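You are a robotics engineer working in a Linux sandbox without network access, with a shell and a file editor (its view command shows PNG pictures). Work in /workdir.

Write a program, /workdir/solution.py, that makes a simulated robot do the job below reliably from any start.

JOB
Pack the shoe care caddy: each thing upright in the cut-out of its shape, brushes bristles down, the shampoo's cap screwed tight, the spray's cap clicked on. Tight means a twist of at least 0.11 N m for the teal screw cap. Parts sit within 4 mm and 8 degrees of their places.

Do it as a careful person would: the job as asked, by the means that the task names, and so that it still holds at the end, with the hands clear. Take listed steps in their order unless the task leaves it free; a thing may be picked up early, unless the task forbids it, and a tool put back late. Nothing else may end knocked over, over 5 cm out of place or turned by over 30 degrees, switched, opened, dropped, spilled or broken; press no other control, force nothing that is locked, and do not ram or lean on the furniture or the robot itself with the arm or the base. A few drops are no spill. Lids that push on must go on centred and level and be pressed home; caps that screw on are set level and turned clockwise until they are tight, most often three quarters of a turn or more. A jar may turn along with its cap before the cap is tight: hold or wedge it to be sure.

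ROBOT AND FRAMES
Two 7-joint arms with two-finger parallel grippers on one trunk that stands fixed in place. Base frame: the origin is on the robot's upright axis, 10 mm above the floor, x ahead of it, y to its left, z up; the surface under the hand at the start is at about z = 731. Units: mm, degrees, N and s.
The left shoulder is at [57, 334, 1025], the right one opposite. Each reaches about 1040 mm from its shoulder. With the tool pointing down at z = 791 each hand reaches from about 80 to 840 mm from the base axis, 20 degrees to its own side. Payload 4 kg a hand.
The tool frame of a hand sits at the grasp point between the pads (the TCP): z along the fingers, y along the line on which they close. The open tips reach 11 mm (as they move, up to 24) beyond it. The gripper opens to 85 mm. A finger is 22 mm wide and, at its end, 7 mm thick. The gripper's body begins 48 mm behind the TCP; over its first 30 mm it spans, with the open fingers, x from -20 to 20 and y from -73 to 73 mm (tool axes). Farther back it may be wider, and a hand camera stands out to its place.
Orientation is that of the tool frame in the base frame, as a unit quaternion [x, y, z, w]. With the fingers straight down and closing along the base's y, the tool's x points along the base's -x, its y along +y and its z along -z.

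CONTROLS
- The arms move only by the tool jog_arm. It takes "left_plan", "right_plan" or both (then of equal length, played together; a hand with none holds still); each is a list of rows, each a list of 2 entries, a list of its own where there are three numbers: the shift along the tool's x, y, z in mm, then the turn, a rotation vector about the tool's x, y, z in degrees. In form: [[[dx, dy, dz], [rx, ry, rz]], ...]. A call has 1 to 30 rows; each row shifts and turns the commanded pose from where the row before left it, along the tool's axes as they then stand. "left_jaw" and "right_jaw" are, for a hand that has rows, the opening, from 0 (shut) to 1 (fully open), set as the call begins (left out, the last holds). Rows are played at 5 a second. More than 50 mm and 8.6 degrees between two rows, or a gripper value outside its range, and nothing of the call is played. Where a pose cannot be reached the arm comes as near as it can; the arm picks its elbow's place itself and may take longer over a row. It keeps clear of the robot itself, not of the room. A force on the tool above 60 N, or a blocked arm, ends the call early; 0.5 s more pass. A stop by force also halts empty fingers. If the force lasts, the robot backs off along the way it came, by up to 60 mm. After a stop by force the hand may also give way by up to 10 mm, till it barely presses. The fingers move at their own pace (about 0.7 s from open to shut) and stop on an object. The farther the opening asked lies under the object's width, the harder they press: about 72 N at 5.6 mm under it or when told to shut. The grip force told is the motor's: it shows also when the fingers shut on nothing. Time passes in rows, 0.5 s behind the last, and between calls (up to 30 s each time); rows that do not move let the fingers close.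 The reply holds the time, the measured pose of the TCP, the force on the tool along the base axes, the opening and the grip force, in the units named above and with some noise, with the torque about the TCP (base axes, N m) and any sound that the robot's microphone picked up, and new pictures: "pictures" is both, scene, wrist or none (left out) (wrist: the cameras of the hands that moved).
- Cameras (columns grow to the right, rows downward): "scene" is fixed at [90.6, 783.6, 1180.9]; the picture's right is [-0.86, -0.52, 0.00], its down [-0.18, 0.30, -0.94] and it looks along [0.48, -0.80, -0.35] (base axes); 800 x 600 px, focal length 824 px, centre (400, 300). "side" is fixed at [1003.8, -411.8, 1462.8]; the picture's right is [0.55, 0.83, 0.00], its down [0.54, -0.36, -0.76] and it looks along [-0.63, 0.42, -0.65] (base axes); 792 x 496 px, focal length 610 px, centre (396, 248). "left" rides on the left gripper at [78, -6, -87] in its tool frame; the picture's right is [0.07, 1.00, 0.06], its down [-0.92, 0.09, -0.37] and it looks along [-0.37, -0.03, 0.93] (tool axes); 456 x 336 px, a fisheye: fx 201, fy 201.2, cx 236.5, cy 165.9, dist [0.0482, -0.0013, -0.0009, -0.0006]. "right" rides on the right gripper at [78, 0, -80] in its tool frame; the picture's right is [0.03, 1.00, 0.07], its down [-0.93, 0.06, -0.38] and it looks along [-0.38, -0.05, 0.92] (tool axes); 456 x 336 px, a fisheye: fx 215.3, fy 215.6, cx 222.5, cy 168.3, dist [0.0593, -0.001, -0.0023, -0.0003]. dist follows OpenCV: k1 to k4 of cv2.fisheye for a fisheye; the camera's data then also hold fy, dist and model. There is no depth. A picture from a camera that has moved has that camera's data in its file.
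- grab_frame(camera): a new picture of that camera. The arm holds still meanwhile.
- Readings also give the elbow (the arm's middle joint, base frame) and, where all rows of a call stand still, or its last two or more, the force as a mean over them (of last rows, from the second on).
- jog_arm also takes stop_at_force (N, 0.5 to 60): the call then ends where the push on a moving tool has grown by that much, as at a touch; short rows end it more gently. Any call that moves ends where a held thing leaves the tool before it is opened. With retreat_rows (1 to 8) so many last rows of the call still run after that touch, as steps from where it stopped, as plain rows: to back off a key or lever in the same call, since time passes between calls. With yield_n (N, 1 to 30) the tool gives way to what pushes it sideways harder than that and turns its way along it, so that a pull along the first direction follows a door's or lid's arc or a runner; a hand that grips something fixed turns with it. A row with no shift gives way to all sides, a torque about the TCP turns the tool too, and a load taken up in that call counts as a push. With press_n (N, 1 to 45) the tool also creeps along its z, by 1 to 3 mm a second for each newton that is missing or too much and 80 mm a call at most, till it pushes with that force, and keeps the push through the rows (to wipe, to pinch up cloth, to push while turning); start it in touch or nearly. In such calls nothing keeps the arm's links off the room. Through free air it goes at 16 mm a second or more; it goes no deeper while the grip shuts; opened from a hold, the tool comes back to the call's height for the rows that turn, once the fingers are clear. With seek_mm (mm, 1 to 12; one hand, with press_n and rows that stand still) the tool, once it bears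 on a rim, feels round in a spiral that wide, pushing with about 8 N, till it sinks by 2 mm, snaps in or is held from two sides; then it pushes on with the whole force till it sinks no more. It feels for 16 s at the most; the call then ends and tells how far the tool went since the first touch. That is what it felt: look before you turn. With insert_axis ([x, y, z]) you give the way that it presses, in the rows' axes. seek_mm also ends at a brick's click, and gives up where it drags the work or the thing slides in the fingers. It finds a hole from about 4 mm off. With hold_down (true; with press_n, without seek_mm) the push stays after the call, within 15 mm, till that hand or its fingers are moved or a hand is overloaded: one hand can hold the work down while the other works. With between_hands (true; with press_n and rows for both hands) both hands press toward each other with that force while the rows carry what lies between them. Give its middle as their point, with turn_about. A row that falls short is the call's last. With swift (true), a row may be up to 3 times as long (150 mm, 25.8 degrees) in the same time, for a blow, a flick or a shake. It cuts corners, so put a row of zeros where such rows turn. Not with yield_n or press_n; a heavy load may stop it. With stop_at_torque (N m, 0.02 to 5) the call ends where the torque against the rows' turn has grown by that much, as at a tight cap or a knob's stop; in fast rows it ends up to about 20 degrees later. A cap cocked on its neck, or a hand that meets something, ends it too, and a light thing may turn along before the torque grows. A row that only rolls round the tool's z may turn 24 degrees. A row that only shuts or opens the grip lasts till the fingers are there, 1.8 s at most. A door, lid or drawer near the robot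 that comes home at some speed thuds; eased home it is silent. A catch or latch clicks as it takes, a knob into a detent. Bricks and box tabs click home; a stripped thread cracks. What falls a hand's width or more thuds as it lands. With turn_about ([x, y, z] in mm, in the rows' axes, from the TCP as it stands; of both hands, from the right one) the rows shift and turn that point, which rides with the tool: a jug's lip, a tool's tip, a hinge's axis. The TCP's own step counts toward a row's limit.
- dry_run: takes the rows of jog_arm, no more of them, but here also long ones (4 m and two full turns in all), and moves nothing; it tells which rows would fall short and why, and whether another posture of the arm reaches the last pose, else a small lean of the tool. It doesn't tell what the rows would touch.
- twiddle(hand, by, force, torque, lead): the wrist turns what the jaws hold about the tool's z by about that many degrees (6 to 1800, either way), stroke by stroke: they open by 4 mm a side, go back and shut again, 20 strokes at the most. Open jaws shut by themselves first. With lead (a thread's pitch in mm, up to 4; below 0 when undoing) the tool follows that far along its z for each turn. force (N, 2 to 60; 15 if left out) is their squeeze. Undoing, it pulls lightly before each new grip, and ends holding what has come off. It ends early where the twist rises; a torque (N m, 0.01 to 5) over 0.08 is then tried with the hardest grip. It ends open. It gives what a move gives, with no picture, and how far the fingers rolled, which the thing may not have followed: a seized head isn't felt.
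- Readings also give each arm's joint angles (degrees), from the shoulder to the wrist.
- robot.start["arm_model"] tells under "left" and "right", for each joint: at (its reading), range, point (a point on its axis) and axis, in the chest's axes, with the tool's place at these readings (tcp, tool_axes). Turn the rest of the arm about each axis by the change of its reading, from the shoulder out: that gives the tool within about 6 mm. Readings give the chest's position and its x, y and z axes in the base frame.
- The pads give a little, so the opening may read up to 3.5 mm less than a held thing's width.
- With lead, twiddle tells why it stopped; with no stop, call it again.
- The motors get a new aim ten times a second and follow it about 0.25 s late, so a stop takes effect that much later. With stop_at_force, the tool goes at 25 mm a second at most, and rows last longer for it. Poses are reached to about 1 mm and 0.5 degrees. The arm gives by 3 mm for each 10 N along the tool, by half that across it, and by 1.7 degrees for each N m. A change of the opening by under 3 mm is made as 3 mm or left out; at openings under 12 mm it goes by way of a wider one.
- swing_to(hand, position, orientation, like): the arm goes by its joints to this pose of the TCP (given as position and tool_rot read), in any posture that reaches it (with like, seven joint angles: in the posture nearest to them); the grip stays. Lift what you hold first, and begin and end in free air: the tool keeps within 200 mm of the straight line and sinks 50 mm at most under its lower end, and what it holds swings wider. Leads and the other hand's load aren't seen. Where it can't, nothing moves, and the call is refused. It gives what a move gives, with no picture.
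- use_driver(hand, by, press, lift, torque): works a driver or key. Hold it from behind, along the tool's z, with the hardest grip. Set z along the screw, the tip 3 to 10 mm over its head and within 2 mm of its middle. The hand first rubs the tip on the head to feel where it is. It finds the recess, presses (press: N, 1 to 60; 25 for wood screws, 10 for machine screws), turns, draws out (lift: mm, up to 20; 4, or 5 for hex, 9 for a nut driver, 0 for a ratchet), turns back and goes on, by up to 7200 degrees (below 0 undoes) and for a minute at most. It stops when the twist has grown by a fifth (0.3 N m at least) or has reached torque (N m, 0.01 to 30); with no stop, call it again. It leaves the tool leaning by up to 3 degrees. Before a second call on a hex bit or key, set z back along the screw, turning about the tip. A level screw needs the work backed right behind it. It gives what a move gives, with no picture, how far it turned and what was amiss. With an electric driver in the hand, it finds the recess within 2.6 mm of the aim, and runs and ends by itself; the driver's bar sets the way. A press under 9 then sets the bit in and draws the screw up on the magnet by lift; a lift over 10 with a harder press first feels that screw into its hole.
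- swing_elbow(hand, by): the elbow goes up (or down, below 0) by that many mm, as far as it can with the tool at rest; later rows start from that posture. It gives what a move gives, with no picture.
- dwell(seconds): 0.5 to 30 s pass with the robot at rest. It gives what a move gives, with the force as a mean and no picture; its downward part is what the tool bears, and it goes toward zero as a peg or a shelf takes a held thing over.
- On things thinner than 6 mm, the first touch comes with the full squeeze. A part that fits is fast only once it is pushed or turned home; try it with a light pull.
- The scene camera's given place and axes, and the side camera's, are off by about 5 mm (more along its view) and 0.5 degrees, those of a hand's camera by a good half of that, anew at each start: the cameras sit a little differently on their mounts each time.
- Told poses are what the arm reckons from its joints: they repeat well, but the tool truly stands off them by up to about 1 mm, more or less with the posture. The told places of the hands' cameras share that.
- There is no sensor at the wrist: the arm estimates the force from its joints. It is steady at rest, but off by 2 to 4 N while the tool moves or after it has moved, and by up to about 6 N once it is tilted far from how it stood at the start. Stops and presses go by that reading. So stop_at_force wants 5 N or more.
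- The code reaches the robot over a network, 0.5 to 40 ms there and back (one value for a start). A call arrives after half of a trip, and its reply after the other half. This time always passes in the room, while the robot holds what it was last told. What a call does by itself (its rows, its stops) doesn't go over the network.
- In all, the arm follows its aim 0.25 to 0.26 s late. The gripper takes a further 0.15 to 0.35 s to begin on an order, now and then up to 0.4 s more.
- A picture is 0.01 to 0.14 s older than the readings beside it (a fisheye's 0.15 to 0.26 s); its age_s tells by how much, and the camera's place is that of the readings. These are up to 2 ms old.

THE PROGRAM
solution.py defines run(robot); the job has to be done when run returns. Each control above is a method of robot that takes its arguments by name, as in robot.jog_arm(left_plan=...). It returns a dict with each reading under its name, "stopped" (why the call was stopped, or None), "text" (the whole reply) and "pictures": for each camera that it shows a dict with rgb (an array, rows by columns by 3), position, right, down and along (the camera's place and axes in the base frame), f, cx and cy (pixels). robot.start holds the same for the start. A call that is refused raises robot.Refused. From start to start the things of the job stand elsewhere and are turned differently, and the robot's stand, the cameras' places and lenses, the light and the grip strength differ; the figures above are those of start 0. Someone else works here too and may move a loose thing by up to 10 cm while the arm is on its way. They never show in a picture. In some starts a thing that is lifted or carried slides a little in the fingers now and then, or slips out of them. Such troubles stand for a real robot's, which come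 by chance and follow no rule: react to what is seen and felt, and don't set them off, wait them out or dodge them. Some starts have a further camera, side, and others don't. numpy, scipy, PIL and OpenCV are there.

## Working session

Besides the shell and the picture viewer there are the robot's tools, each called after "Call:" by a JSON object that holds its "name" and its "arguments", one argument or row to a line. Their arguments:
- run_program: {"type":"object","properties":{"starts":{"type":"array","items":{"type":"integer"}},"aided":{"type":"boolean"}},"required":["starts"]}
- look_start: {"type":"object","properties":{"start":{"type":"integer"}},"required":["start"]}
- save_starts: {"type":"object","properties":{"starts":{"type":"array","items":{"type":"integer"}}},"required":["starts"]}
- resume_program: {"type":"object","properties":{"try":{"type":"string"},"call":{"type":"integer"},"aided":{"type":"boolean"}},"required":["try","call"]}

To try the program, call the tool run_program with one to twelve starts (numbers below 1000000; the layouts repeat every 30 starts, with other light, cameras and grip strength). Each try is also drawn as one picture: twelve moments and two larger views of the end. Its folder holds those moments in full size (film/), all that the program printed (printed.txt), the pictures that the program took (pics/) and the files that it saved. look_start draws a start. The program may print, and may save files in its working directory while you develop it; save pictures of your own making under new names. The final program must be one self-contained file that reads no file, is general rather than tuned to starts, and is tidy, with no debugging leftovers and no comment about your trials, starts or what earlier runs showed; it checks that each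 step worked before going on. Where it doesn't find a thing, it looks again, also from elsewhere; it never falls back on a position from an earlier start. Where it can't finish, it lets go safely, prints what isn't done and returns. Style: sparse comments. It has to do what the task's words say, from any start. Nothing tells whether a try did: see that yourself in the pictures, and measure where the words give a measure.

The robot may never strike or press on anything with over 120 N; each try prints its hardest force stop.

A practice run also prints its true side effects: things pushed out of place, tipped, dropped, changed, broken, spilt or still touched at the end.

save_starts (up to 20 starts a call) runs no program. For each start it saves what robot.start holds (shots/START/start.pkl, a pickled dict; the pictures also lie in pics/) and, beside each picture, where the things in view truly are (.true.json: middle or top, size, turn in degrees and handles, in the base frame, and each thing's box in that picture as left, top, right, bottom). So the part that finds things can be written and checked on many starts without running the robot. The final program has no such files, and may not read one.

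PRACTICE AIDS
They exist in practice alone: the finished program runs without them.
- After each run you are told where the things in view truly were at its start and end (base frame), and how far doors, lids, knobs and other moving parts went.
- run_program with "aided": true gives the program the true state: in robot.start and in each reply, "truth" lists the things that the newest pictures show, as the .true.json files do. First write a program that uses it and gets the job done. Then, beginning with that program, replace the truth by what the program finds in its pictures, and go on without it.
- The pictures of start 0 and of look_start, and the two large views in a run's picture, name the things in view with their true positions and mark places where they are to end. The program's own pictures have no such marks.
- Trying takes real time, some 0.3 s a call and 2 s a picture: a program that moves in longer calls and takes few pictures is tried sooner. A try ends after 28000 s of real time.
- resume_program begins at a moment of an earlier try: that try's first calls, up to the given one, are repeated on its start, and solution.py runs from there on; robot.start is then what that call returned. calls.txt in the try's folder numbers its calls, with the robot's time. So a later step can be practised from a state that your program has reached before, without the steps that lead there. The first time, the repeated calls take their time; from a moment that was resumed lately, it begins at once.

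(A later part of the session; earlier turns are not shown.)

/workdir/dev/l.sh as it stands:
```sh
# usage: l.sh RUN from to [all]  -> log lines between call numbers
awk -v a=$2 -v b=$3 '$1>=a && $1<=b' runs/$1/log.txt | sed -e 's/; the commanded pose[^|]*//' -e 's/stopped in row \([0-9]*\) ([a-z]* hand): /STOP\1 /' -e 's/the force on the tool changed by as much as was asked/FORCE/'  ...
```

```bash
cd /workdir; awk '$1>=281 && $1<=305' runs/013_start0/log.txt | grep '| q' | sed -e 's/F \[.*| q/q/' -e 's/  */ /g'; grep -n "spray cap" runs/013_start0/log.txt | head -12 | cut -c1-200; grep "lower\|insert" runs/013_start0/log.txt | tail -4; sh dev/l.sh 013_start0 0 991 all | grep -B9 -A2 snap | cut -c1-200
```

```text
 282 556.9 . jog_a l 18 {'left_jaw': 0.79} [571.1 253. 842.6] yaw -117.3 [ 40. -21.] q [ 62. 55. 48. 98. 11. 40. -100.]
 284 557.9 . jog_a l 2 {} [570.9 253.3 802.2] yaw -117.4 [ 40. -21.] q [ 62. 60. 47. 99. 9. 36. -102.]
 286 559.9 . jog_a l 7 {'stop_at_force': 7} [570.6 253.8 773.6] yaw -117.4 [ 40. -21.] q [ 61. 63. 46. 98. 8. 34. -103.]
 288 560.7 . jog_a l 1 {'stop_at_force': 7} [571.5 252.7 774.1] yaw -117.3 [ 40. -21.] q [ 61. 63. 46. 98. 8. 34. -103.]
 289 562.7 . jog_a l 2 {'left_jaw': 0.54} [571.4 252.8 774.2] yaw -117.4 [ 40. -21.] q [ 61. 63. 46. 98. 8. 34. -103.]
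 291 565.0 . swing l 0 {'by': 58.01} [571.5 252.6 774.2] yaw -117.4 [ 40. -21.] q [ 42. 55. 14. 97. 49. 46. -136.]
 292 571.5 . jog_a l 30 {} [597.7 254.9 815.3] yaw 58.9 [ -2. -33.] q [ -1. 38. -15. 120. 131. 15. -15.]
 293 575.2 . jog_a l 16 {} [610.9 256.3 804.4] yaw -30.0 [-23. -39.] q [-38. 56. -47. 122. 166. 22. 63.]
 295 576.2 . jog_a l 1 {} [611.1 256.3 804.7] yaw -30.0 [-23. -39.] q [-38. 56. -47. 122. 165. 22. 64.]
 296 576.9 . jog_a l 1 {} [611. 256.3 804.6] yaw -30.0 [-23. -39.] q [-38. 57. -48. 122. 164. 23. 66.]
 297 579.0 ! jog_a l 9 {'stop_at_force': 6} [611.4 255.8 791.6] yaw -30.1 [-22. -39.] q [-40. 61. -52. 122. 158. 26. 75.]
 298 580.4 . jog_a l 2 {'left_jaw': 0.76} [611.4 255.8 791.6] yaw -30.1 [-22. -39.] q [-40. 61. -52. 122. 158. 26. 75.]
 299 582.2 . jog_a l 6 {} [611.1 255.2 935.4] yaw -30.0 [-22. -39.] q [-40. 34. -48. 118. 143. 1. 73.]
 300 583.0 ! swing l 0 {'by': 30.15} [610.9 255.2 935. ] yaw -30.0 [-22. -39.] q [-40. 34. -48. 118. 143. 1. 73.]
 301 588.0 ! jog_a l 28 {} [ 464.6 469.5 1016.6] yaw -151.1 [-4. -7.] q [-32. 15. -10. 96. 176. -64. 175.]
 302 601.6 . swing l 0 {} [ 430.2 520.1 1035.2] yaw -179.8 [-0. 0.] q [-27. 16. 0. 90. -0. 74. 27.]
 303 606.3 . jog_a l 18 {'left_jaw': 1.0} [642.8 235.7 931.7] yaw -90.5 [-30. 0.] q [ -4. 45. 4. 68. -34. 74. -71.]
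 305 609.6 . jog_a l 14 {'left_jaw': 1.0} [618.7 193.4 930. ] yaw -30.0 [-21. -21.] q [ 14. 29. 15. 100. -48. 38. -117.]
1060: 808 1310.7 > advance === spray cap
1068: 815 1326.7 < examine spray cap at [ 522.9 -177.7  758.3] tilt 0 sc 0.79 | err [-0.1 -0.7 -0.7] tilt 0 yaw 0.0 belief 0.79 
1072: 817 1329.9 < track spray cap at [ 522.9 -178.   757.5] tilt 0 sc 0.79 | err [-0.1 -1.  -1.5] tilt 0 yaw 0.0
1075: 819 1330.9 < track spray cap at [ 522.9 -178.   757.4] tilt 0 sc 0.79 | err [-0.1 -1.  -1.6] tilt 0 yaw 0.0
1078: 821 1332.8 < track spray cap at [ 522.9 -178.   757.5] tilt 0 sc 0.79 | err [-0.1 -1.  -1.5] tilt 0 yaw 0.0
1090: 829 1343.9 < lower spray cap gap 5.8
1095: 832 1348.5 > advance === spray cap
1103: 838 1359.2 < examine spray cap at [589.4  50.5 864.3] tilt 0 sc 0.72 | err [ 0.4 -0.5 -0.7] tilt 0 yaw 0.0 belief 0.53 goal miss [ 0.   0.2 -0.5]
1104: 838 1359.2 > advance === spray cap
1112: 844 1369.9 < examine spray cap at [589.1  50.5 864.6] tilt 0 sc 0.75 | err [ 0.1 -0.5 -0.4] tilt 0 yaw 0.0 belief 0.57 goal miss [-0.2  0.2 -0.2]
 799 1289.5 < lower spray can gap 12.1
 800 1296.9 < insert True gap -1.2
 829 1343.9 < lower spray cap gap 5.8
 830 1346.1 < insert True gap -1.4
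 823 1335.6 . jog_a r 2 {right_jaw: 0.45} [ 523.1 -177.4 776.7] yaw 105.0 [0. 0.] F [-0.9 0.2 3.4] T [ 0.01 -0.18 -0.02] w 40.3 16.1 
 824 1335.6 < see_hold 0.91 vs pose [-0.26 0.33 -0.88] [-0. -1.4 -0. ] vs seems [-0.26 0.33 -0.88] [-0. -1.4 -0. ] err [ 0.2 -0.9 -1.5] tilt 0 yaw 0.0
 825 1338.6 . jog_a r 12 {} [588.4 50.6 921.7] yaw 104.3 [-0. -0.] F [-0.5 -0.9 2.7] T [ 0.19 -0.06 -0.1 ] w 40.3 15.8 
 826 1338.6 < see_hold 0.77 vs pose [-0.17 0.39 -1.76] [-0. -1.4 -0. ] vs seems [ 0.09 0.06 -0.89] [0. 0. 0.] err [ 0.6 -1. -1.5] tilt 0 yaw 0.0
 826 1338.6 < refit 0.99 n 1 [541.45 17.92 770.68] yaw 104.12
 827 1339.5 . jog_a r 1 {} [588.3 50.4 922.2] yaw 104.3 [-0. -0.] F [-0.3 1. 1.9] T [-0.16 -0.03 -0.06] w 40.3 15.5 
 828 1340.2 . jog_a r 1 {} [588.3 50.4 922.2] yaw 104.3 [-0. -0.] F [-0.3 0.8 1.8] T [-0.15 -0.03 -0.07] w 40.3 15.5 
 829 1343.9 ! jog_a r 19 {stop_at_force: 6} [588.7 50.4 889.8] yaw 104.3 [0. 0.] F [-0.9 -1.3 4.4] T [ 0.14 -0.44 0.07] w 41.0 22.2 STOP16 FORCE
 829 1343.9 < lower spray cap gap 5.8
 830 1346.1 ! jog_a r 3 {press_n: 10, seek_mm: 4} [588.7 50.8 882.6] yaw 104.3 [ 0. -0.] F [-1.8 1.7 2.7] T [-0.33 -0.4 0. ] w 41.0 21.6 the right tool went since the first touch: [0.0, 0.3, -0.7] hea
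 830 1346.1 < insert True gap -1.4
 831 1347.4 . jog_a r 2 {right_jaw: 0.65} [588.7 50.8 882.5] yaw 104.3 [ 0. -0.] F [-2. 1.8 2.1] T [-0.31 -0.37 0. ] w 55.5 0.0 
```

```bash
cd /workdir && wc -l dev/m*.py && cat dev/build.py && cat dev/m1_motion.py
```

```text
  314 dev/m1_motion.py
  236 dev/m2_shapes.py
  269 dev/m3_vision.py
  306 dev/m4_things.py
  194 dev/m5_plan.py
  468 dev/m6_task.py
   11 dev/mont.py
  148 dev/motion.py
 1946 total
import sys,glob
parts=sorted(glob.glob('/workdir/dev/m[0-9]_*.py'))
src=''.join(open(p).read() for p in parts)
open('/workdir/dev/sol.py','w').write(src)
if len(sys.argv)>1:
    tail='' if sys.argv[1]=='final' else open(sys.argv[1]).read()
    open('/workdir/solution.py','w').write(src+tail)
    print('solution.py',(src+tail).count('\n'),'lines')
"""Packs the shoe care caddy, finding everything with the two hand cameras."""
from contextlib import suppress
from dataclasses import dataclass
from functools import cached_property, lru_cache
from itertools import product

import cv2
import numpy as np
from scipy import fft, ndimage
from scipy.spatial import ConvexHull, cKDTree
from scipy.spatial.transform import Rotation

AHEAD, LEFT, UP = np.eye(3)
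DOWN = np.diag([-1.0, 1.0, -1.0])
STILL = [[0.0, 0.0, 0.0], [0.0, 0.0, 0.0]]
OPEN = 85.0


class Setback(Exception):
    """A step did not work; the scene has to be looked at again."""


# ---------------------------------------------------------------- geometry

def norm(v):
    return np.linalg.norm(v, axis=-1)


def unit(v):
    v = np.asarray(v, float)
    return v / np.maximum(norm(v), 1e-9)[..., None]


def dot(a, b):
    return (a * b).sum(-1)


def over(value, limit):
    return np.maximum(value - limit, 0)


def wrap(angle, period=360.0):
    return (angle + period / 2) % period - period / 2


def angle_between(a, b):
    return np.degrees(np.arccos(np.clip(dot(unit(a), unit(b)), -1, 1)))


def turn(vector):
    return Rotation.from_rotvec(np.array(vector, float), degrees=True).as_matrix()


def turn_of(R):
    return Rotation.from_matrix(R).as_rotvec(degrees=True)


def turn_between(A, B):
    return np.degrees(np.arccos(np.clip(((A * B).sum((-1, -2)) - 1) / 2, -1, 1)))


def rz(angle):
    c, s = np.cos(np.radians(angle)), np.sin(np.radians(angle))
    return np.array([[c, -s, 0], [s, c, 0], [0, 0, 1.0]])


def swing(a, b):
    """Rotation vector of the shortest turn from direction a to direction b."""
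    return unit(np.cross(a, b)) * angle_between(a, b)


def heading(v):
    return np.degrees(np.arctan2(v[1], v[0]))


def lean_and_yaw(R):
    lean = swing(-UP, R[:, 2])
    return lean, heading(turn(-lean) @ -R[:, 0])


def at_height(xy, z):
    xy = np.asarray(xy, float)[..., :2]
    return np.concatenate([xy, np.broadcast_to(z, xy.shape[:-1])[..., None]], -1)


@dataclass
class Pose:
    p: np.ndarray
    R: np.ndarray

    def __matmul__(self, other):
        return Pose(self.p + self.R @ other.p, self.R @ other.R)

    def __call__(self, points):
        return points @ self.R.T + self.p

    def __add__(self, shift):
        return Pose(self.p + shift, self.R)

    @property
    def inverse(self):
        return Pose(-self.p @ self.R, self.R.T)

    @property
    def tilt(self):
        return angle_between(self.R[:, 2], UP)

    def turned(self, vector, about):
        R = turn(vector)
        return Pose(about + R @ (self.p - about), R @ self.R)


def line(a, b, spin=None, step=45.0, twist=8.0):
    """Tool poses from a to b, one for each row; spin is the change of yaw on the way."""
    (lean_a, yaw_a), (lean_b, yaw_b) = lean_and_yaw(a.R), lean_and_yaw(b.R)
    spin = wrap(yaw_b - yaw_a) if spin is None else spin
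    rows = max(norm(b.p - a.p) / step, (norm(lean_b - lean_a) + abs(spin)) / twist, 1)
    return [Pose(a.p + (b.p - a.p) * k, turn(lean_a + (lean_b - lean_a) * k) @ rz(yaw_a + spin * k) @ DOWN)
            for k in np.linspace(0, 1, int(np.ceil(rows)) + 1)[1:]]


# ---------------------------------------------------------------- robot

def tip_reach(opening):
    """How far the finger tips stand beyond the TCP; their linkage swings forward as they close."""
    return np.sqrt(57.15 ** 2 - (opening / 2 - 4.9) ** 2) - 32.0


def box_points(x, y, z, gap):
    grid = np.stack(np.meshgrid(*[np.linspace(a, b, int(abs(b - a) / gap) + 2) for a, b in (x, y, z)]), -1)
    shell = np.ones(grid.shape[:3], bool)
    shell[1:-1, 1:-1, 1:-1] = False
    return grid[shell]


def finger_boxes(opening):
    half, tip = opening / 2, tip_reach(opening)
    boxes = [((-11, 11), (half, half + 8), (tip - 12, tip)),
             ((-11, 11), (half, half + 12), (tip - 28, tip - 12)),
             ((-13, 13), (half, half + 18), (tip - 40, tip - 28)),
             ((-19, 19), (half + 1, half + 33), (-55, tip - 40)),
             ((-20, 20), (0, 73), (-100, -52))]
    return [(x, (side * y[0], side * y[1]), z) for x, y, z in boxes for side in (1, -1)]


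@lru_cache(maxsize=None)
def hand_points(opening):
    """Points on the gripper, its cameras and the wrist, in the tool frame."""
    boxes = finger_boxes(opening)
    parts = [box_points(*box, 8) for box in boxes[:6]] + [box_points(*box, 14) for box in boxes[6:]]
    parts += [box_points((62, 104), (-20, 20), (-112, -70), 14), box_points((-58, -36), (-18, 18), (-128, -86), 14),
              box_points((40, 88), (-52, 52), (-165, -130), 22)]
    parts += [at_height(ellipse(44, 44, 14), z) for z in range(-100, -330, -28)]
    return np.concatenate(parts)


@lru_cache(maxsize=None)
def hand_outline():
    points = hand_points(OPEN)[hand_points(OPEN)[:, 2] > -170]
    return points[ConvexHull(points).vertices]


class Arm:
    def __init__(self, rig, side):
        self.rig, self.side = rig, side
        start = rig.robot.start
        model = {key: np.array(value, float) for key, value in start['arm_model'][side].items()}
        chest = Pose(np.array(start['chest position']), np.array(start['chest axes']).T)
        joints = chest(np.array([*model['point'][1::2], model['tcp']]))
        self.shoulder = joints[0]
        self.upper, self.fore, self.hand = norm(np.diff(joints, axis=0))
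        self.roll_sense = -np.sign(dot(model['axis'][6], model['tool_axes'][2]))
        self.reach = self.upper + self.fore - 7
        self.aim = self.pose
        self.camera = Camera(self.pose.inverse @ told_pose(start['pictures'][side]))
        self.hold = None

    def read(self, name):
        return np.array(self.rig.state[f'{self.side}_{name}'], float)

    @property
    def pose(self):
        return Pose(self.read('position'), Rotation.from_quat(self.read('tool_rot')).as_matrix())

    @property
    def opening(self):
        return float(self.read('gripper_width'))

    def grips(self, width):
        return abs(self.opening - width) < 4.5 and self.read('grasp_force') > 2

    def look(self):
        picture = self.rig.call('grab_frame', camera=self.side)['pictures'][self.side]
        return View(self.camera, picture, self.pose, self.opening)

    def stretch(self, p, R):
        return p - R[..., 2] * self.hand - self.shoulder

    def top_elbow(self, span):
        length, out = norm(span), unit(span)
        run = (self.upper ** 2 - self.fore ** 2 + length ** 2) / (2 * length)
        rise = np.sqrt(np.maximum(self.upper ** 2 - run ** 2, 0))
        return out * run[..., None] + unit(UP - out * out[..., 2:]) * rise[..., None]

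    def wrist_angles(self, p, R):
        span = self.stretch(p, R)
        forearm = span - self.top_elbow(span)
        roll = np.arctan2(dot(forearm, R[..., 1]), dot(forearm, R[..., 0]))
        return angle_between(forearm, R[..., 2]), np.degrees(roll)

    def strain(self, p, R):
        """Cost of holding the tool at these poses with the elbow up; infinite where it can't."""
        span, (bend, roll) = self.stretch(p, R), np.abs(self.wrist_angles(p, R))
        length = norm(span)
        able = (length < self.reach) & (length > 300) & (norm(span[..., :2]) > 170)
        able &= (bend > 22) & (bend < 108) & (roll < 158)
        elbow_out = dot(self.top_elbow(span)[..., :2], unit(span[..., :2]))
        cost = over(length, self.reach - 20) / 20 + over(roll, 130) / 40 + over(100, elbow_out) / 40
        return np.where(able, cost, np.inf)

    def crossing(self, p):
        """Cost of working on the other arm's side."""
        beyond = -np.sign(self.shoulder[1]) * p[..., 1]
        return np.where(beyond < 280, over(beyond, 0) / 300, np.inf)

    def within_reach(self, pose):
        """The pose, with the tool leant toward the shoulder as far as the arm's length asks for."""
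        for _ in range(6):
            span = self.stretch(pose.p, pose.R)
            excess = norm(span) - self.reach - 2
            if excess < 0.05:
                break
            axis = np.cross(pose.R[:, 2], unit(span))
            pose = pose.turned(unit(axis) * np.degrees(excess / self.hand / max(norm(axis), 0.5)), pose.p)
        return pose

    def spin_to(self, goal):
        """The change of yaw, the short or the long way round, that keeps the wrist off its stops."""
        short = wrap(lean_and_yaw(goal.R)[1] - lean_and_yaw(self.aim.R)[1])
        rolls = [self.wrist_angles(pose.p, pose.R)[1] for pose in line(self.aim, goal, short)]
        rolls = np.unwrap([self.roll_sense * self.read('joint angles')[6], *rolls], period=360)
        return short - 360 * np.round(rolls[-1] / 360)

    def raise_elbow(self):
        top = self.shoulder + self.top_elbow(self.stretch(self.aim.p, self.aim.R))
        sag = top[2] - self.read('elbow')[2]
        if sag > 15:
            self.rig.call('swing_elbow', hand=self.side, by=float(min(sag, 300)))
            self.aim = self.pose

    @property
    def twisted(self):
        joints = self.read('joint angles')
        return np.abs(joints[[0, 2, 4]]).max() > 105 or joints[5] < 0

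    def untwist(self, pose):
        with suppress(self.rig.robot.Refused):
            self.rig.call('swing_to', hand=self.side, position=pose.p.tolist(), like=[0, 25, 0, 85, 0, 70, 0],
                          orientation=Rotation.from_matrix(pose.R).as_quat().tolist())
        self.aim = self.pose

    def play(self, poses, jaw=None, rest=0, **options):
        rows, last = [], self.aim
        for pose in map(self.within_reach, poses):
            step = last.inverse @ pose
            parts = 1 + int(norm(turn_of(step.R)) > (25 if options.get('swift') else 8.5))
            rows += [[(step.p / parts).tolist(), (turn_of(step.R) / parts).tolist()]] * parts
            last = pose
        rows += [STILL] * rest
        if jaw is not None:
            options[f'{self.side}_jaw'] = float(np.clip(jaw / OPEN, 0, 1))
        for first in range(0, len(rows), 30):
            reply = self.rig.call('jog_arm', **{f'{self.side}_plan': rows[first:first + 30]}, **options)
            if reply['stopped']:
                break
        # Rows start from the commanded pose, which is not told: it is tracked, and drawn toward the readings.
        miss = last.inverse @ self.pose
        lost = reply['stopped'] or 'press_n' in options or norm(miss.p) > 2.5 or norm(turn_of(miss.R)) > 1.5
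        share = 1.0 if lost else 0.35
        self.aim = last @ Pose(miss.p * share, turn(turn_of(miss.R) * share))
        return reply

    def move(self, goal, step=45.0, **options):
        return self.play(line(self.aim, goal, step=step), **options)

    def travel(self, goal, height, jaw=None):
        """Goes up to that height, across, and down to the goal."""
        self.raise_elbow()
        start, end = [Pose(at_height(pose.p, max(pose.p[2], height)), pose.R) for pose in (self.aim, goal)]
        spin = self.spin_to(end)
        return self.play(line(self.aim, start) + line(start, end, spin) + line(end, goal), jaw, rest=1)

    def set_jaw(self, opening):
        return self.play([], jaw=opening, rest=2)


class Rig:
    def __init__(self, robot):
        self.robot, self.state = robot, robot.start
        self.sounds = []
        self.arms = [Arm(self, side) for side in ('left', 'right')]

    def call(self, control, **arguments):
        reply = getattr(self.robot, control)(**arguments)
        if 'left_position' in reply:
            self.state = reply
        self.sounds += [row for row in reply['text'].splitlines() if row.startswith('heard')]
        return reply

    def heard(self, sound):
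        return any(sound in row for row in self.sounds)

    def other(self, arm):
        return self.arms[arm is self.arms[0]]
```

```bash
cd /workdir && cat dev/m2_shapes.py dev/tail_log.py dev/l.sh
```

```text
# ---------------------------------------------------------------- shapes

def ellipse(a, b, count=32):
    angles = np.arange(count) * 2 * np.pi / count
    return np.c_[a * np.cos(angles), b * np.sin(angles)]


def circle(radius):
    return ellipse(radius, radius)


def rectangle(a, b):
    return np.array([[a, b], [-a, b], [-a, -b], [a, -b]], float)


def rounded(a, b, radius):
    arcs = ellipse(radius, radius, 12)[(np.arange(4)[:, None] * 3 + np.arange(4)) % 12]
    return (rectangle(a - radius, b - radius)[:, None] + arcs).reshape(-1, 2)


def along(starts, ends, gap):
    """Evenly spread points on segments: the points, their segment and the length each stands for."""
    lengths = norm(ends - starts)
    counts = np.maximum(np.round(lengths / gap), 1).astype(int)
    index = np.repeat(np.arange(len(counts)), counts)
    share = (np.arange(len(index)) - (np.cumsum(counts) - counts)[index] + 0.5) / counts[index]
    return starts[index] + (ends - starts)[index] * share[:, None], index, (lengths / counts)[index]


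def rim_points(outline, gap):
    """Points along an outline and its outward normals there."""
    ends = np.roll(outline, -1, 0)
    points, index, _ = along(outline, ends, gap)
    return points, (unit(ends - outline)[:, ::-1] * [1, -1])[index]


def grown(outline, margin):
    after = unit(np.roll(outline, -1, 0) - outline)[:, ::-1] * [1, -1]
    before = np.roll(after, 1, 0)
    return outline + margin * (before + after) / (1 + dot(before, after))[:, None]


def prism(outline, bottom, top, colour):
    return [(bottom, outline, colour), (top, outline, colour)]


def mouth(radius):
    return [(at_height(np.concatenate([circle(radius * k)[::2] for k in (0.25, 0.5, 0.75, 1)]), 0), -UP)]


def lettering(half, bottom, top):
    patch = np.array(list(product([half], np.linspace(-0.7, 0.7, 10) * half, np.linspace(bottom, top, 14))))
    return [(patch @ rz(yaw).T, rz(yaw)[:, 0]) for yaw in (0, 90, 180, 270)]


@dataclass
class Kind:
    """A thing at the kit's nominal size.

    parts: convex stacks of rings (height, outline, colour of the surface from the ring on).
    symmetry: the turn about its axis that maps it on itself, 0 if it is round.
    mark: the colours by which it is spotted, and their height on it.
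    grips: (direction in which the jaws close, x and z of the point between the pads, cost).
    squeeze: how far the jaws are set under its width.
    uneven: patches (points, normal) whose pattern tells its two ends apart.
    flanks: the sides on which it may be laid down.
    """
    parts: list
    symmetry: int
    mark: tuple
    grips: list
    squeeze: float = 7.0
    uneven: list = ()
    flanks: tuple = (0,)

    @property
    def outline(self):
        return max((ring[1] for part in self.parts for ring in part), key=lambda o: np.ptp(o, axis=0).prod())


# Hue and its tolerance; saturation where the colour begins, is sure and ends; least and most brightness (foam: 1).
COLOURS = {
    'any': (0, 89, -9, -8, 9, -9, 9),
    'tan': (62, 8, 0.04, 0.10, 0.21, 0.3, 2.5),
    'brown': (46, 13, 0.02, 0.07, 0.27, 0.1, 1.1),
    'yellow': (78, 8, 0.06, 0.14, 0.32, 0.3, 2.5),
    'red': (29, 9, 0.06, 0.20, 1, 0.15, 2),
    'orange': (61, 13, 0.08, 0.19, 1, 0.1, 2.5),
    'label': (65, 25, -0.005, 0.012, 0.07, 0.4, 3),
    'teal': (-158, 10, 0.03, 0.11, 1, 0.1, 2),
    'white': (56, 15, -0.003, 0.012, 0.045, 0.42, 3),
    'steel': (56, 15, -0.035, -0.01, 0.045, 0.42, 3),
    'gold': (80, 16, 0.03, 0.08, 0.3, 0.08, 2),
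    'green': (155, 15, 0.02, 0.07, 0.3, 0.3, 1.6),
    'blue': (-117, 9, 0.08, 0.14, 1, 0.1, 1.5),
    'black': (-107, 45, -0.06, -0.03, 0.06, -1, 0.2),
    'bristle': (69, 20, 0, 0.03, 0.1, 0.03, 1.1),
}
COLOUR_TABLE = np.array(list(COLOURS.values()), np.float32)
COLOUR_INDEX = {name: i for i, name in enumerate(COLOURS)}
ANY, GROUND = COLOUR_INDEX['any'], -1

BLOCK, OVAL, BOTTLE = rounded(58.6, 15.5, 7.7), ellipse(40.3, 15.6), ellipse(25.7, 14.8)
WEDGE = np.array([[22.3, -11.6], [13.5, 11.6], [-13.5, 11.6], [-22.3, -11.6]])
KINDS = {
    'eraser': Kind(
        [prism(WEDGE, 0, 33.9, 'yellow')], 360, (['yellow'], 17),
        [(LEFT, 0, 25, 0), (-LEFT, 0, 25, 0), (UP, 0, 17, 2), (-UP, 0, 17, 2)], squeeze=5.0, flanks=(0, 1, 2)),
    'oval brush': Kind(
        [prism(OVAL, 19.6, 33.3, 'brown') + [(36, grown(OVAL, -2.7), 'brown')],
         prism(grown(OVAL, -3.4), 0, 19.6, 'bristle')], 180, (['brown'], 27),
        [(LEFT, 0, 27, 0), (AHEAD, 0, 26, 5), (UP, 22, 18, 2), (-UP, 22, 18, 2)], flanks=(1,)),
    'sole brush': Kind(
        [prism(BLOCK, 19.8, 34, 'tan') + [(36, grown(BLOCK, -2), 'tan')],
         prism(grown(BLOCK, -5), 0, 19.8, 'black')], 180, (['tan'], 27),
        [(LEFT, 0, 28, 0), (LEFT, 22, 28, 2), (LEFT, -22, 28, 2), (UP, 22, 18, 2), (-UP, 22, 18, 2)], flanks=(1,)),
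    'wax tin': Kind(
        [[(0, circle(25.7), 'gold'), (29.4, circle(26.7), 'gold'), (30.2, circle(25.9), 'gold'),
          (30.3, circle(21.8), 'green')]], 0, (['green', 'gold'], 15),
        [(LEFT, 0, 26, 0), (LEFT, 0, 14, 2)]),
    'whitener stick': Kind(
        [prism(ellipse(13.4, 13.4, 6) @ rz(30)[:2, :2], 0, 48.6, 'white'),
         prism(circle(10.9), 48.6, 78, 'teal')], 60, (['teal'], 64),
        [(AHEAD, 0, 41, 0), (LEFT, 0, 66, 4), (LEFT, 0, 36, 5)]),
    'lace packet': Kind(
        [prism(rectangle(16.6, 16.6), 0, 56.1, 'red')], 90, (['red'], 28),
        [(LEFT, 0, 42, 0), (LEFT, 0, 26, 1.5)], squeeze=2.3, uneven=lettering(16.6, 33, 51)),
    'shampoo': Kind(
        [[(0, BOTTLE, 'orange'), (21.7, BOTTLE, 'label'), (67.8, BOTTLE, 'orange'), (71.5, BOTTLE, 'orange'),
          (83, BOTTLE * 0.835, 'orange'), (87.1, BOTTLE * 0.62, 'orange')],
         prism(circle(8), 87.1, 100.2, 'orange')], 180, (['orange'], 80),
        [(LEFT, 0, 62, 0), (LEFT, 0, 32, 2), (AHEAD, 0, 62, 4), (AHEAD, 0, 32, 6)], flanks=(0, 1)),
    'screw cap': Kind(
        [prism(circle(12.6), 0, 17, 'teal')], 0, (['teal'], 9),
        [(LEFT, 0, 11.5, 0), (LEFT, 0, 7, 2)], uneven=mouth(10)),
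    'spray can': Kind(
        [[(0, circle(19.9), 'steel'), (2.5, circle(19.9), 'blue'), (86.1, circle(19.9), 'steel'),
          (92, circle(17), 'steel')],
         prism(circle(17), 92, 99.6, 'steel') + [(104.6, circle(7), 'steel')],
         prism(circle(5.6), 104.6, 115.3, 'white')], 0, (['blue'], 45),
        [(LEFT, 0, 75, 0), (LEFT, 0, 48, 2)]),
    'spray cap': Kind(
        [prism(circle(19.6), 0, 29, 'white')], 0, (['white'], 15),
        [(LEFT, 0, 18, 0), (LEFT, 0, 12, 2)], squeeze=2.0, uneven=mouth(16.5)),
}
HOSTS = {'screw cap': 'shampoo', 'spray cap': 'spray can'}
CAP_SEATS = {'screw cap': 88.0, 'spray cap': 91.0}
CAP_TRAVEL = {'screw cap': 6.0, 'spray cap': 1.5}
BOARD, CADDY_RIM, CADDY_FOAM = rectangle(390, 175), rectangle(140, 95), rectangle(131.8, 86.9)
RIM_TOP, FOAM_TOP, CUT_FLOOR, CUT_PLAY, BOARD_THICKNESS = 28.0, 26.0, 12.2, 1.0, 12.0


class Shape:
    def __init__(self, parts, scale):
        self.faces, self.colours, self.first, self.solids, edges = [], [], [], [], []
        for part in parts:
            rings = [at_height(outline, z) * scale for z, outline, _ in part]
            count, base = len(rings[0]), len(self.faces)
            self.first.append(base)
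            self.solids.append(np.concatenate(rings))
            self.faces += [rings[0][::-1], rings[-1]]
            self.colours += [part[0][2], part[-1][2]]
            for level, ring in enumerate(rings):
                band = base + 2 + level * count
                for i in range(count):
                    j, top = (i + 1) % count, level == len(rings) - 1
                    edges.append((ring[i], ring[j], band - count + i if level else base, base + 1 if top else band + i))
                    if not top:
                        self.faces.append(np.array([ring[i], ring[j], rings[level + 1][j], rings[level + 1][i]]))
                        self.colours.append(part[level][2])
                        edges.append((ring[j], rings[level + 1][j], band + i, band + j))
        self.colours = np.array([COLOUR_INDEX[name] for name in self.colours])
        self.middles = np.array([face.mean(0) for face in self.faces])
        areas = np.array([np.cross(face, np.roll(face, -1, 0)).sum(0) / 2 for face in self.faces])
        self.normals = unit(areas)
        self.offsets = dot(self.normals, self.middles)
        starts, ends, *sides = map(np.array, zip(*edges))
        self.corners = np.unique(starts, axis=0)
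        self.height = self.corners[:, 2].max()
        self.centre = UP * self.height / 2
        self.radius = norm(self.corners - self.centre).max()
        self.edge_points, index, self.edge_lengths = along(starts, ends, 3.0)
        self.edge_ways, self.edge_faces = unit(ends - starts)[index], np.array(sides).T[index]
        self.skin, self.skin_faces = self.scatter(norm(areas), 300)

    def scatter(self, areas, count):
        random = np.random.default_rng(0)
        faces = np.searchsorted(np.cumsum(areas) / areas.sum(), (np.arange(count) + 0.5) / count)
        points = []
        for face in faces:
            ring, (share, depth) = self.faces[face], random.random(2)
            i = random.integers(len(ring))
            rim = ring[i] * share + ring[i - 1] * (1 - share)
            points.append(self.middles[face] + (rim - self.middles[face]) * np.sqrt(depth))
        return np.array(points), faces

    def holds(self, points, margin):
        outside = np.maximum.reduceat(points @ self.normals.T - self.offsets, self.first, axis=1)
        return outside.min(1) < margin

    def first_hit(self, eye, points):
        """The share of the way from the eye to each point at which the ray enters the shape."""
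        rate = (points - eye) @ self.normals.T
        share = (self.offsets - self.normals @ eye - 0.3) / np.where(rate == 0, 1e-9, rate)
        enter = np.maximum.reduceat(np.where(rate < 0, share, 0), self.first, axis=1)
        leave = np.minimum.reduceat(np.where(rate >= 0, share, np.inf), self.first, axis=1)
        return np.where(enter < leave, enter, np.inf).min(1)

    def contour(self, eye):
        """Visible edges: points, outward normals across the view, colours on both sides, weights."""
        front = (self.normals @ eye > self.offsets)[self.edge_faces]
        faces = np.where(front[:, :1], self.edge_faces, self.edge_faces[:, ::-1])
        rim = front[:, 0] != front[:, 1]
        crease = dot(*self.normals[faces.T]) < 0.55
        keep = rim | front[:, 0] & (crease | np.not_equal(*self.colours[faces.T]))
        points, faces, rim = self.edge_points[keep], faces[keep], rim[keep]
        across = np.cross(self.edge_ways[keep], unit(points - eye))
        weights = norm(across) * self.edge_lengths[keep]
        across = unit(across) * np.sign(dot(across, points - self.middles[faces[:, 0]]))[:, None]
        inner = self.colours[faces[:, 0]]
        outer = np.where(rim, GROUND, self.colours[faces[:, 1]])
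        seen = np.ones(len(points), bool)
        if len(self.first) > 1:
            seen = self.first_hit(eye, points) > 1
            outer[rim & np.isfinite(self.first_hit(eye, points + 2 * across))] = ANY
        return points[seen], across[seen], inner[seen], outer[seen], weights[seen]

    def surface(self, eye):
        """Visible surface points, their colours and weights."""
        facing = dot(self.normals[self.skin_faces], unit(eye - self.skin))
        seen = facing > 0.15
        if len(self.first) > 1:
            seen[seen] = self.first_hit(eye, self.skin[seen]) > 1
        return self.skin[seen], self.colours[self.skin_faces[seen]], facing[seen]


# ---- dev logger
import pickle as _pk, traceback as _tb, time as _time, sys as _sys, functools as _ft
np.set_printoptions(suppress=True, precision=2, linewidth=220)
_TN={'shampoo':'shoe shampoo bottle','spray can':'rain guard spray can','whitener stick':'whitener stick','lace packet':'red lace packet','sole brush':'long sole brush','oval brush':'oval soft brush','eraser':'yellow suede eraser','wax tin':'leather wax tin','screw cap':'teal screw cap','spray cap':'white spray cap'}
_REC, _TRUTH, _G, _LOG, _EV = [], {}, {'n': 0, 't': 0}, [], []
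_print = print
def _log(*a):
    _LOG.append('%4d %6.1f ' % (_G['n'], _G['t']) + ' '.join(str(x) for x in a))
def print(*a):
    _log('#', *a); _EV.append(' '.join(str(x) for x in a)[:110])
_call = Rig.call
def _rcall(self, control, **a):
    try:
        r = _call(self, control, **a)
    except self.robot.Refused as e:
        _log('! REFUSED', control, e); _EV.append('refused ' + control); raise
    _G['n'] += 1; _G['t'] = r.get('time_s', _G['t'])
    _TRUTH.update({t['name']: t for t in r.get('truth') or []})
    if control == 'grab_frame':
        arm = self.arms[a['camera'] == 'right']; pic = dict(r['pictures'][a['camera']]); pic.pop('rgb')
        sc = _G['job'].scene
        _REC.append(dict(n=_G['n'], side=arm.side, pic=pic, tool=(arm.pose.p, arm.pose.R), opening=arm.opening, truth=dict(_TRUTH),
                         things={k: (t.pose.p, t.pose.R) for k, t in sc.things.items()} if sc else {}, cad=(sc.caddy.pose.p, sc.caddy.pose.R) if sc else None,
                         hold=arm.hold and (arm.hold.thing.name, arm.hold.pose.p, arm.hold.pose.R)))
        _log('.   look', arm.side)
    else:
        side = a.get('hand') or ('left' if 'left_plan' in a else 'right' if 'right_plan' in a else _G.get('side', 'left')); _G['side'] = side
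        arm = self.arms[side == 'right']
        extra = [l[:150] for l in r['text'].split('\n') if not l.startswith(('left_', 'right_', 'chest', 'time_s', 'left joints', 'right joints'))]
        lean, yaw = lean_and_yaw(arm.pose.R)
        opts = {k: round(v, 2) for k, v in a.items() if isinstance(v, (int, float))}
        _log('!  ' if extra else '.  ', control[:5], side[0], len(a.get(side + '_plan', ())), opts, arm.pose.p, 'yaw %.1f' % yaw, lean[:2].round(), 'F', arm.read('contact_force'), 'T', arm.read('torque'),
             'w', arm.opening, arm.read('grasp_force'), *extra, '| q', arm.read('joint angles').round())
        _EV.extend(l[:60] for l in extra if 'heard' in l or 'reach' in l or 'left the' in l or 'block' in l)
    return r
Rig.call = _rcall
def _err(th):
    t = _TRUTH.get(_TN[th.name]); s = '%s at %s tilt %.0f sc %.2f' % (th.name, th.centre.round(1), th.pose.tilt, th.score)
    if t: s += ' | err %s tilt %.0f yaw %.1f' % ((th.centre - t['centre']).round(1), t['tilt'], wrap(heading(th.pose.R[:, 0]) - t['yaw'], th.kind.symmetry) if th.kind.symmetry and t['tilt'] < 45 else 0)
    return s
def _wrap(cls, name, after=None, before=None):
    f = getattr(cls, name)
    @_ft.wraps(f)
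    def g(self, *a, **k):
        if before: _log('>', name, before(self, *a, **k))
        r = f(self, *a, **k)
        if after: _log('<', name, after(r, self, *a, **k))
        return r
    setattr(cls, name, g)
def _d(a, b):
    m = a.inverse @ b
    return '%s %s' % ((b.p - a.p).round(2), (a.R @ turn_of(m.R)).round(1))
def _miss(sc, th):
    if th.name in HOSTS and HOSTS[th.name] not in sc.things or sc.off_caddy(th.centre) > 0: return ''
    return 'goal miss %s' % (sc.goal(th.name).inverse @ th.pose).p.round(1)
_wrap(Lookout, 'examine', lambda r, s, lead: _err(r[0]) + ' belief %.2f ' % s.scene.belief(r[0]) + _miss(s.scene, r[0]))
_wrap(Lookout, 'track', lambda r, s, arm, th, v: _err(th))
_wrap(Lookout, 'sweep', before=lambda s, arm: arm.side)
_wrap(Lookout, 'recover_caddy', lambda r, *a: (_EV.append('recover caddy %s' % r), r))
_wrap(Lookout, 'survey', lambda r, s: 'scale %.3f ' % s.scene.scale + ' '.join('%s %.2f' % (k[-5:], s.scene.belief(t)) for k, t in s.scene.things.items()))
_wrap(Caddy, 'refit', lambda r, s, v, *a: '%.2f n %d %s yaw %.2f' % (r, len(v), s.pose.p, heading(s.pose.R[:, 0])))
_wrap(Job, 'see_hold', lambda r, s, arm, v, g: '%.2f vs pose %s vs seems %s ' % (r[1], _d(arm.hold.pose, r[0]), _d(arm.hold.seems, r[0])) + _err(arm.hold.thing.at(arm.pose @ arm.hold.pose)).split('|')[-1])
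_wrap(Job, 'lower', lambda r, s, arm, e: '%s gap %.1f' % (arm.hold.thing.name, r))
_wrap(Job, 'insert', lambda r, s, arm, e: '%s gap %.1f' % (r, arm.hold.thing.pose.p[2] - e.p[2]))
_wrap(Job, 'advance', before=lambda s, n: '=== ' + n)
_wrap(Job, 'make_room', before=lambda s, t: (_EV.append('make room ' + t.name), t.name))
_wrap(Job, 'review', lambda r, s: sorted(set(KINDS) - s.done))
_wrap(Job, 'reach_for', before=lambda s, th, m, v: '%s cost %.1f w %.1f grasp %s lean %.0f/%.0f end %s' % (m.arm.side, m.cost, m.grasp.width, m.grasp.pose.p.round(), angle_between((m.start @ m.grasp.pose).R[:, 2], -UP), angle_between((m.end @ m.grasp.pose).R[:, 2], -UP), m.end.p.round()))
def _sinit(self, text):
    Exception.__init__(self, text); _log('! SETBACK', text); _EV.append('%d SETBACK %s' % (_G['n'], text))
    _G['setbacks'] = _G.get('setbacks', 0) + 1
    if _G['setbacks'] > _LIMIT: raise RuntimeError('too many setbacks')
Setback.__init__ = _sinit
_LIMIT = 8
def _main(job):
    job.pack()
def run(robot):
    _TRUTH.update({t['name']: t for t in robot.start.get('truth') or []})
    t0 = _time.time(); job = _G['job'] = Job(robot)
    try:
        _main(job)
        job.finish()
    except Exception:
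        _log(_tb.format_exc()); _EV.append(_tb.format_exc()[-700:])
    sc = job.scene
    _pk.dump(dict(rec=_REC, cams={a.side: (a.camera.fix.p, a.camera.fix.R, a.camera.grey) for a in job.arms},
                  scene=sc and dict(scale=sc.scale, cutouts=sc.caddy.cutouts, board=(sc.board.p, sc.board.R, sc.board_half), clutter=sc.clutter)), open('rec.pkl', 'wb'))
    open('log.txt', 'w').write('\n'.join(_LOG) + '\n')
    _print('calls %d t %.0f real %.0f cpu %.0f |' % (_G['n'], _G['t'], _time.time() - t0, _time.process_time()), ' | '.join(_EV))
# usage: l.sh RUN from to [all]  -> log lines between call numbers
awk -v a=$2 -v b=$3 '$1>=a && $1<=b' runs/$1/log.txt | sed -e 's/; the commanded pose[^|]*//' -e 's/stopped in row \([0-9]*\) ([a-z]* hand): /STOP\1 /' -e 's/the force on the tool changed by as much as was asked/FORCE/' -e 's/the torque grew by the amount asked/TORQUE/' -e 's/| q .*//' -e 's/  */ /g' -e "s/'//g" | if [ -z "$4" ]; then grep -v '^ *[0-9]* [0-9.]* \. '; else grep -v ' look '; fi
```

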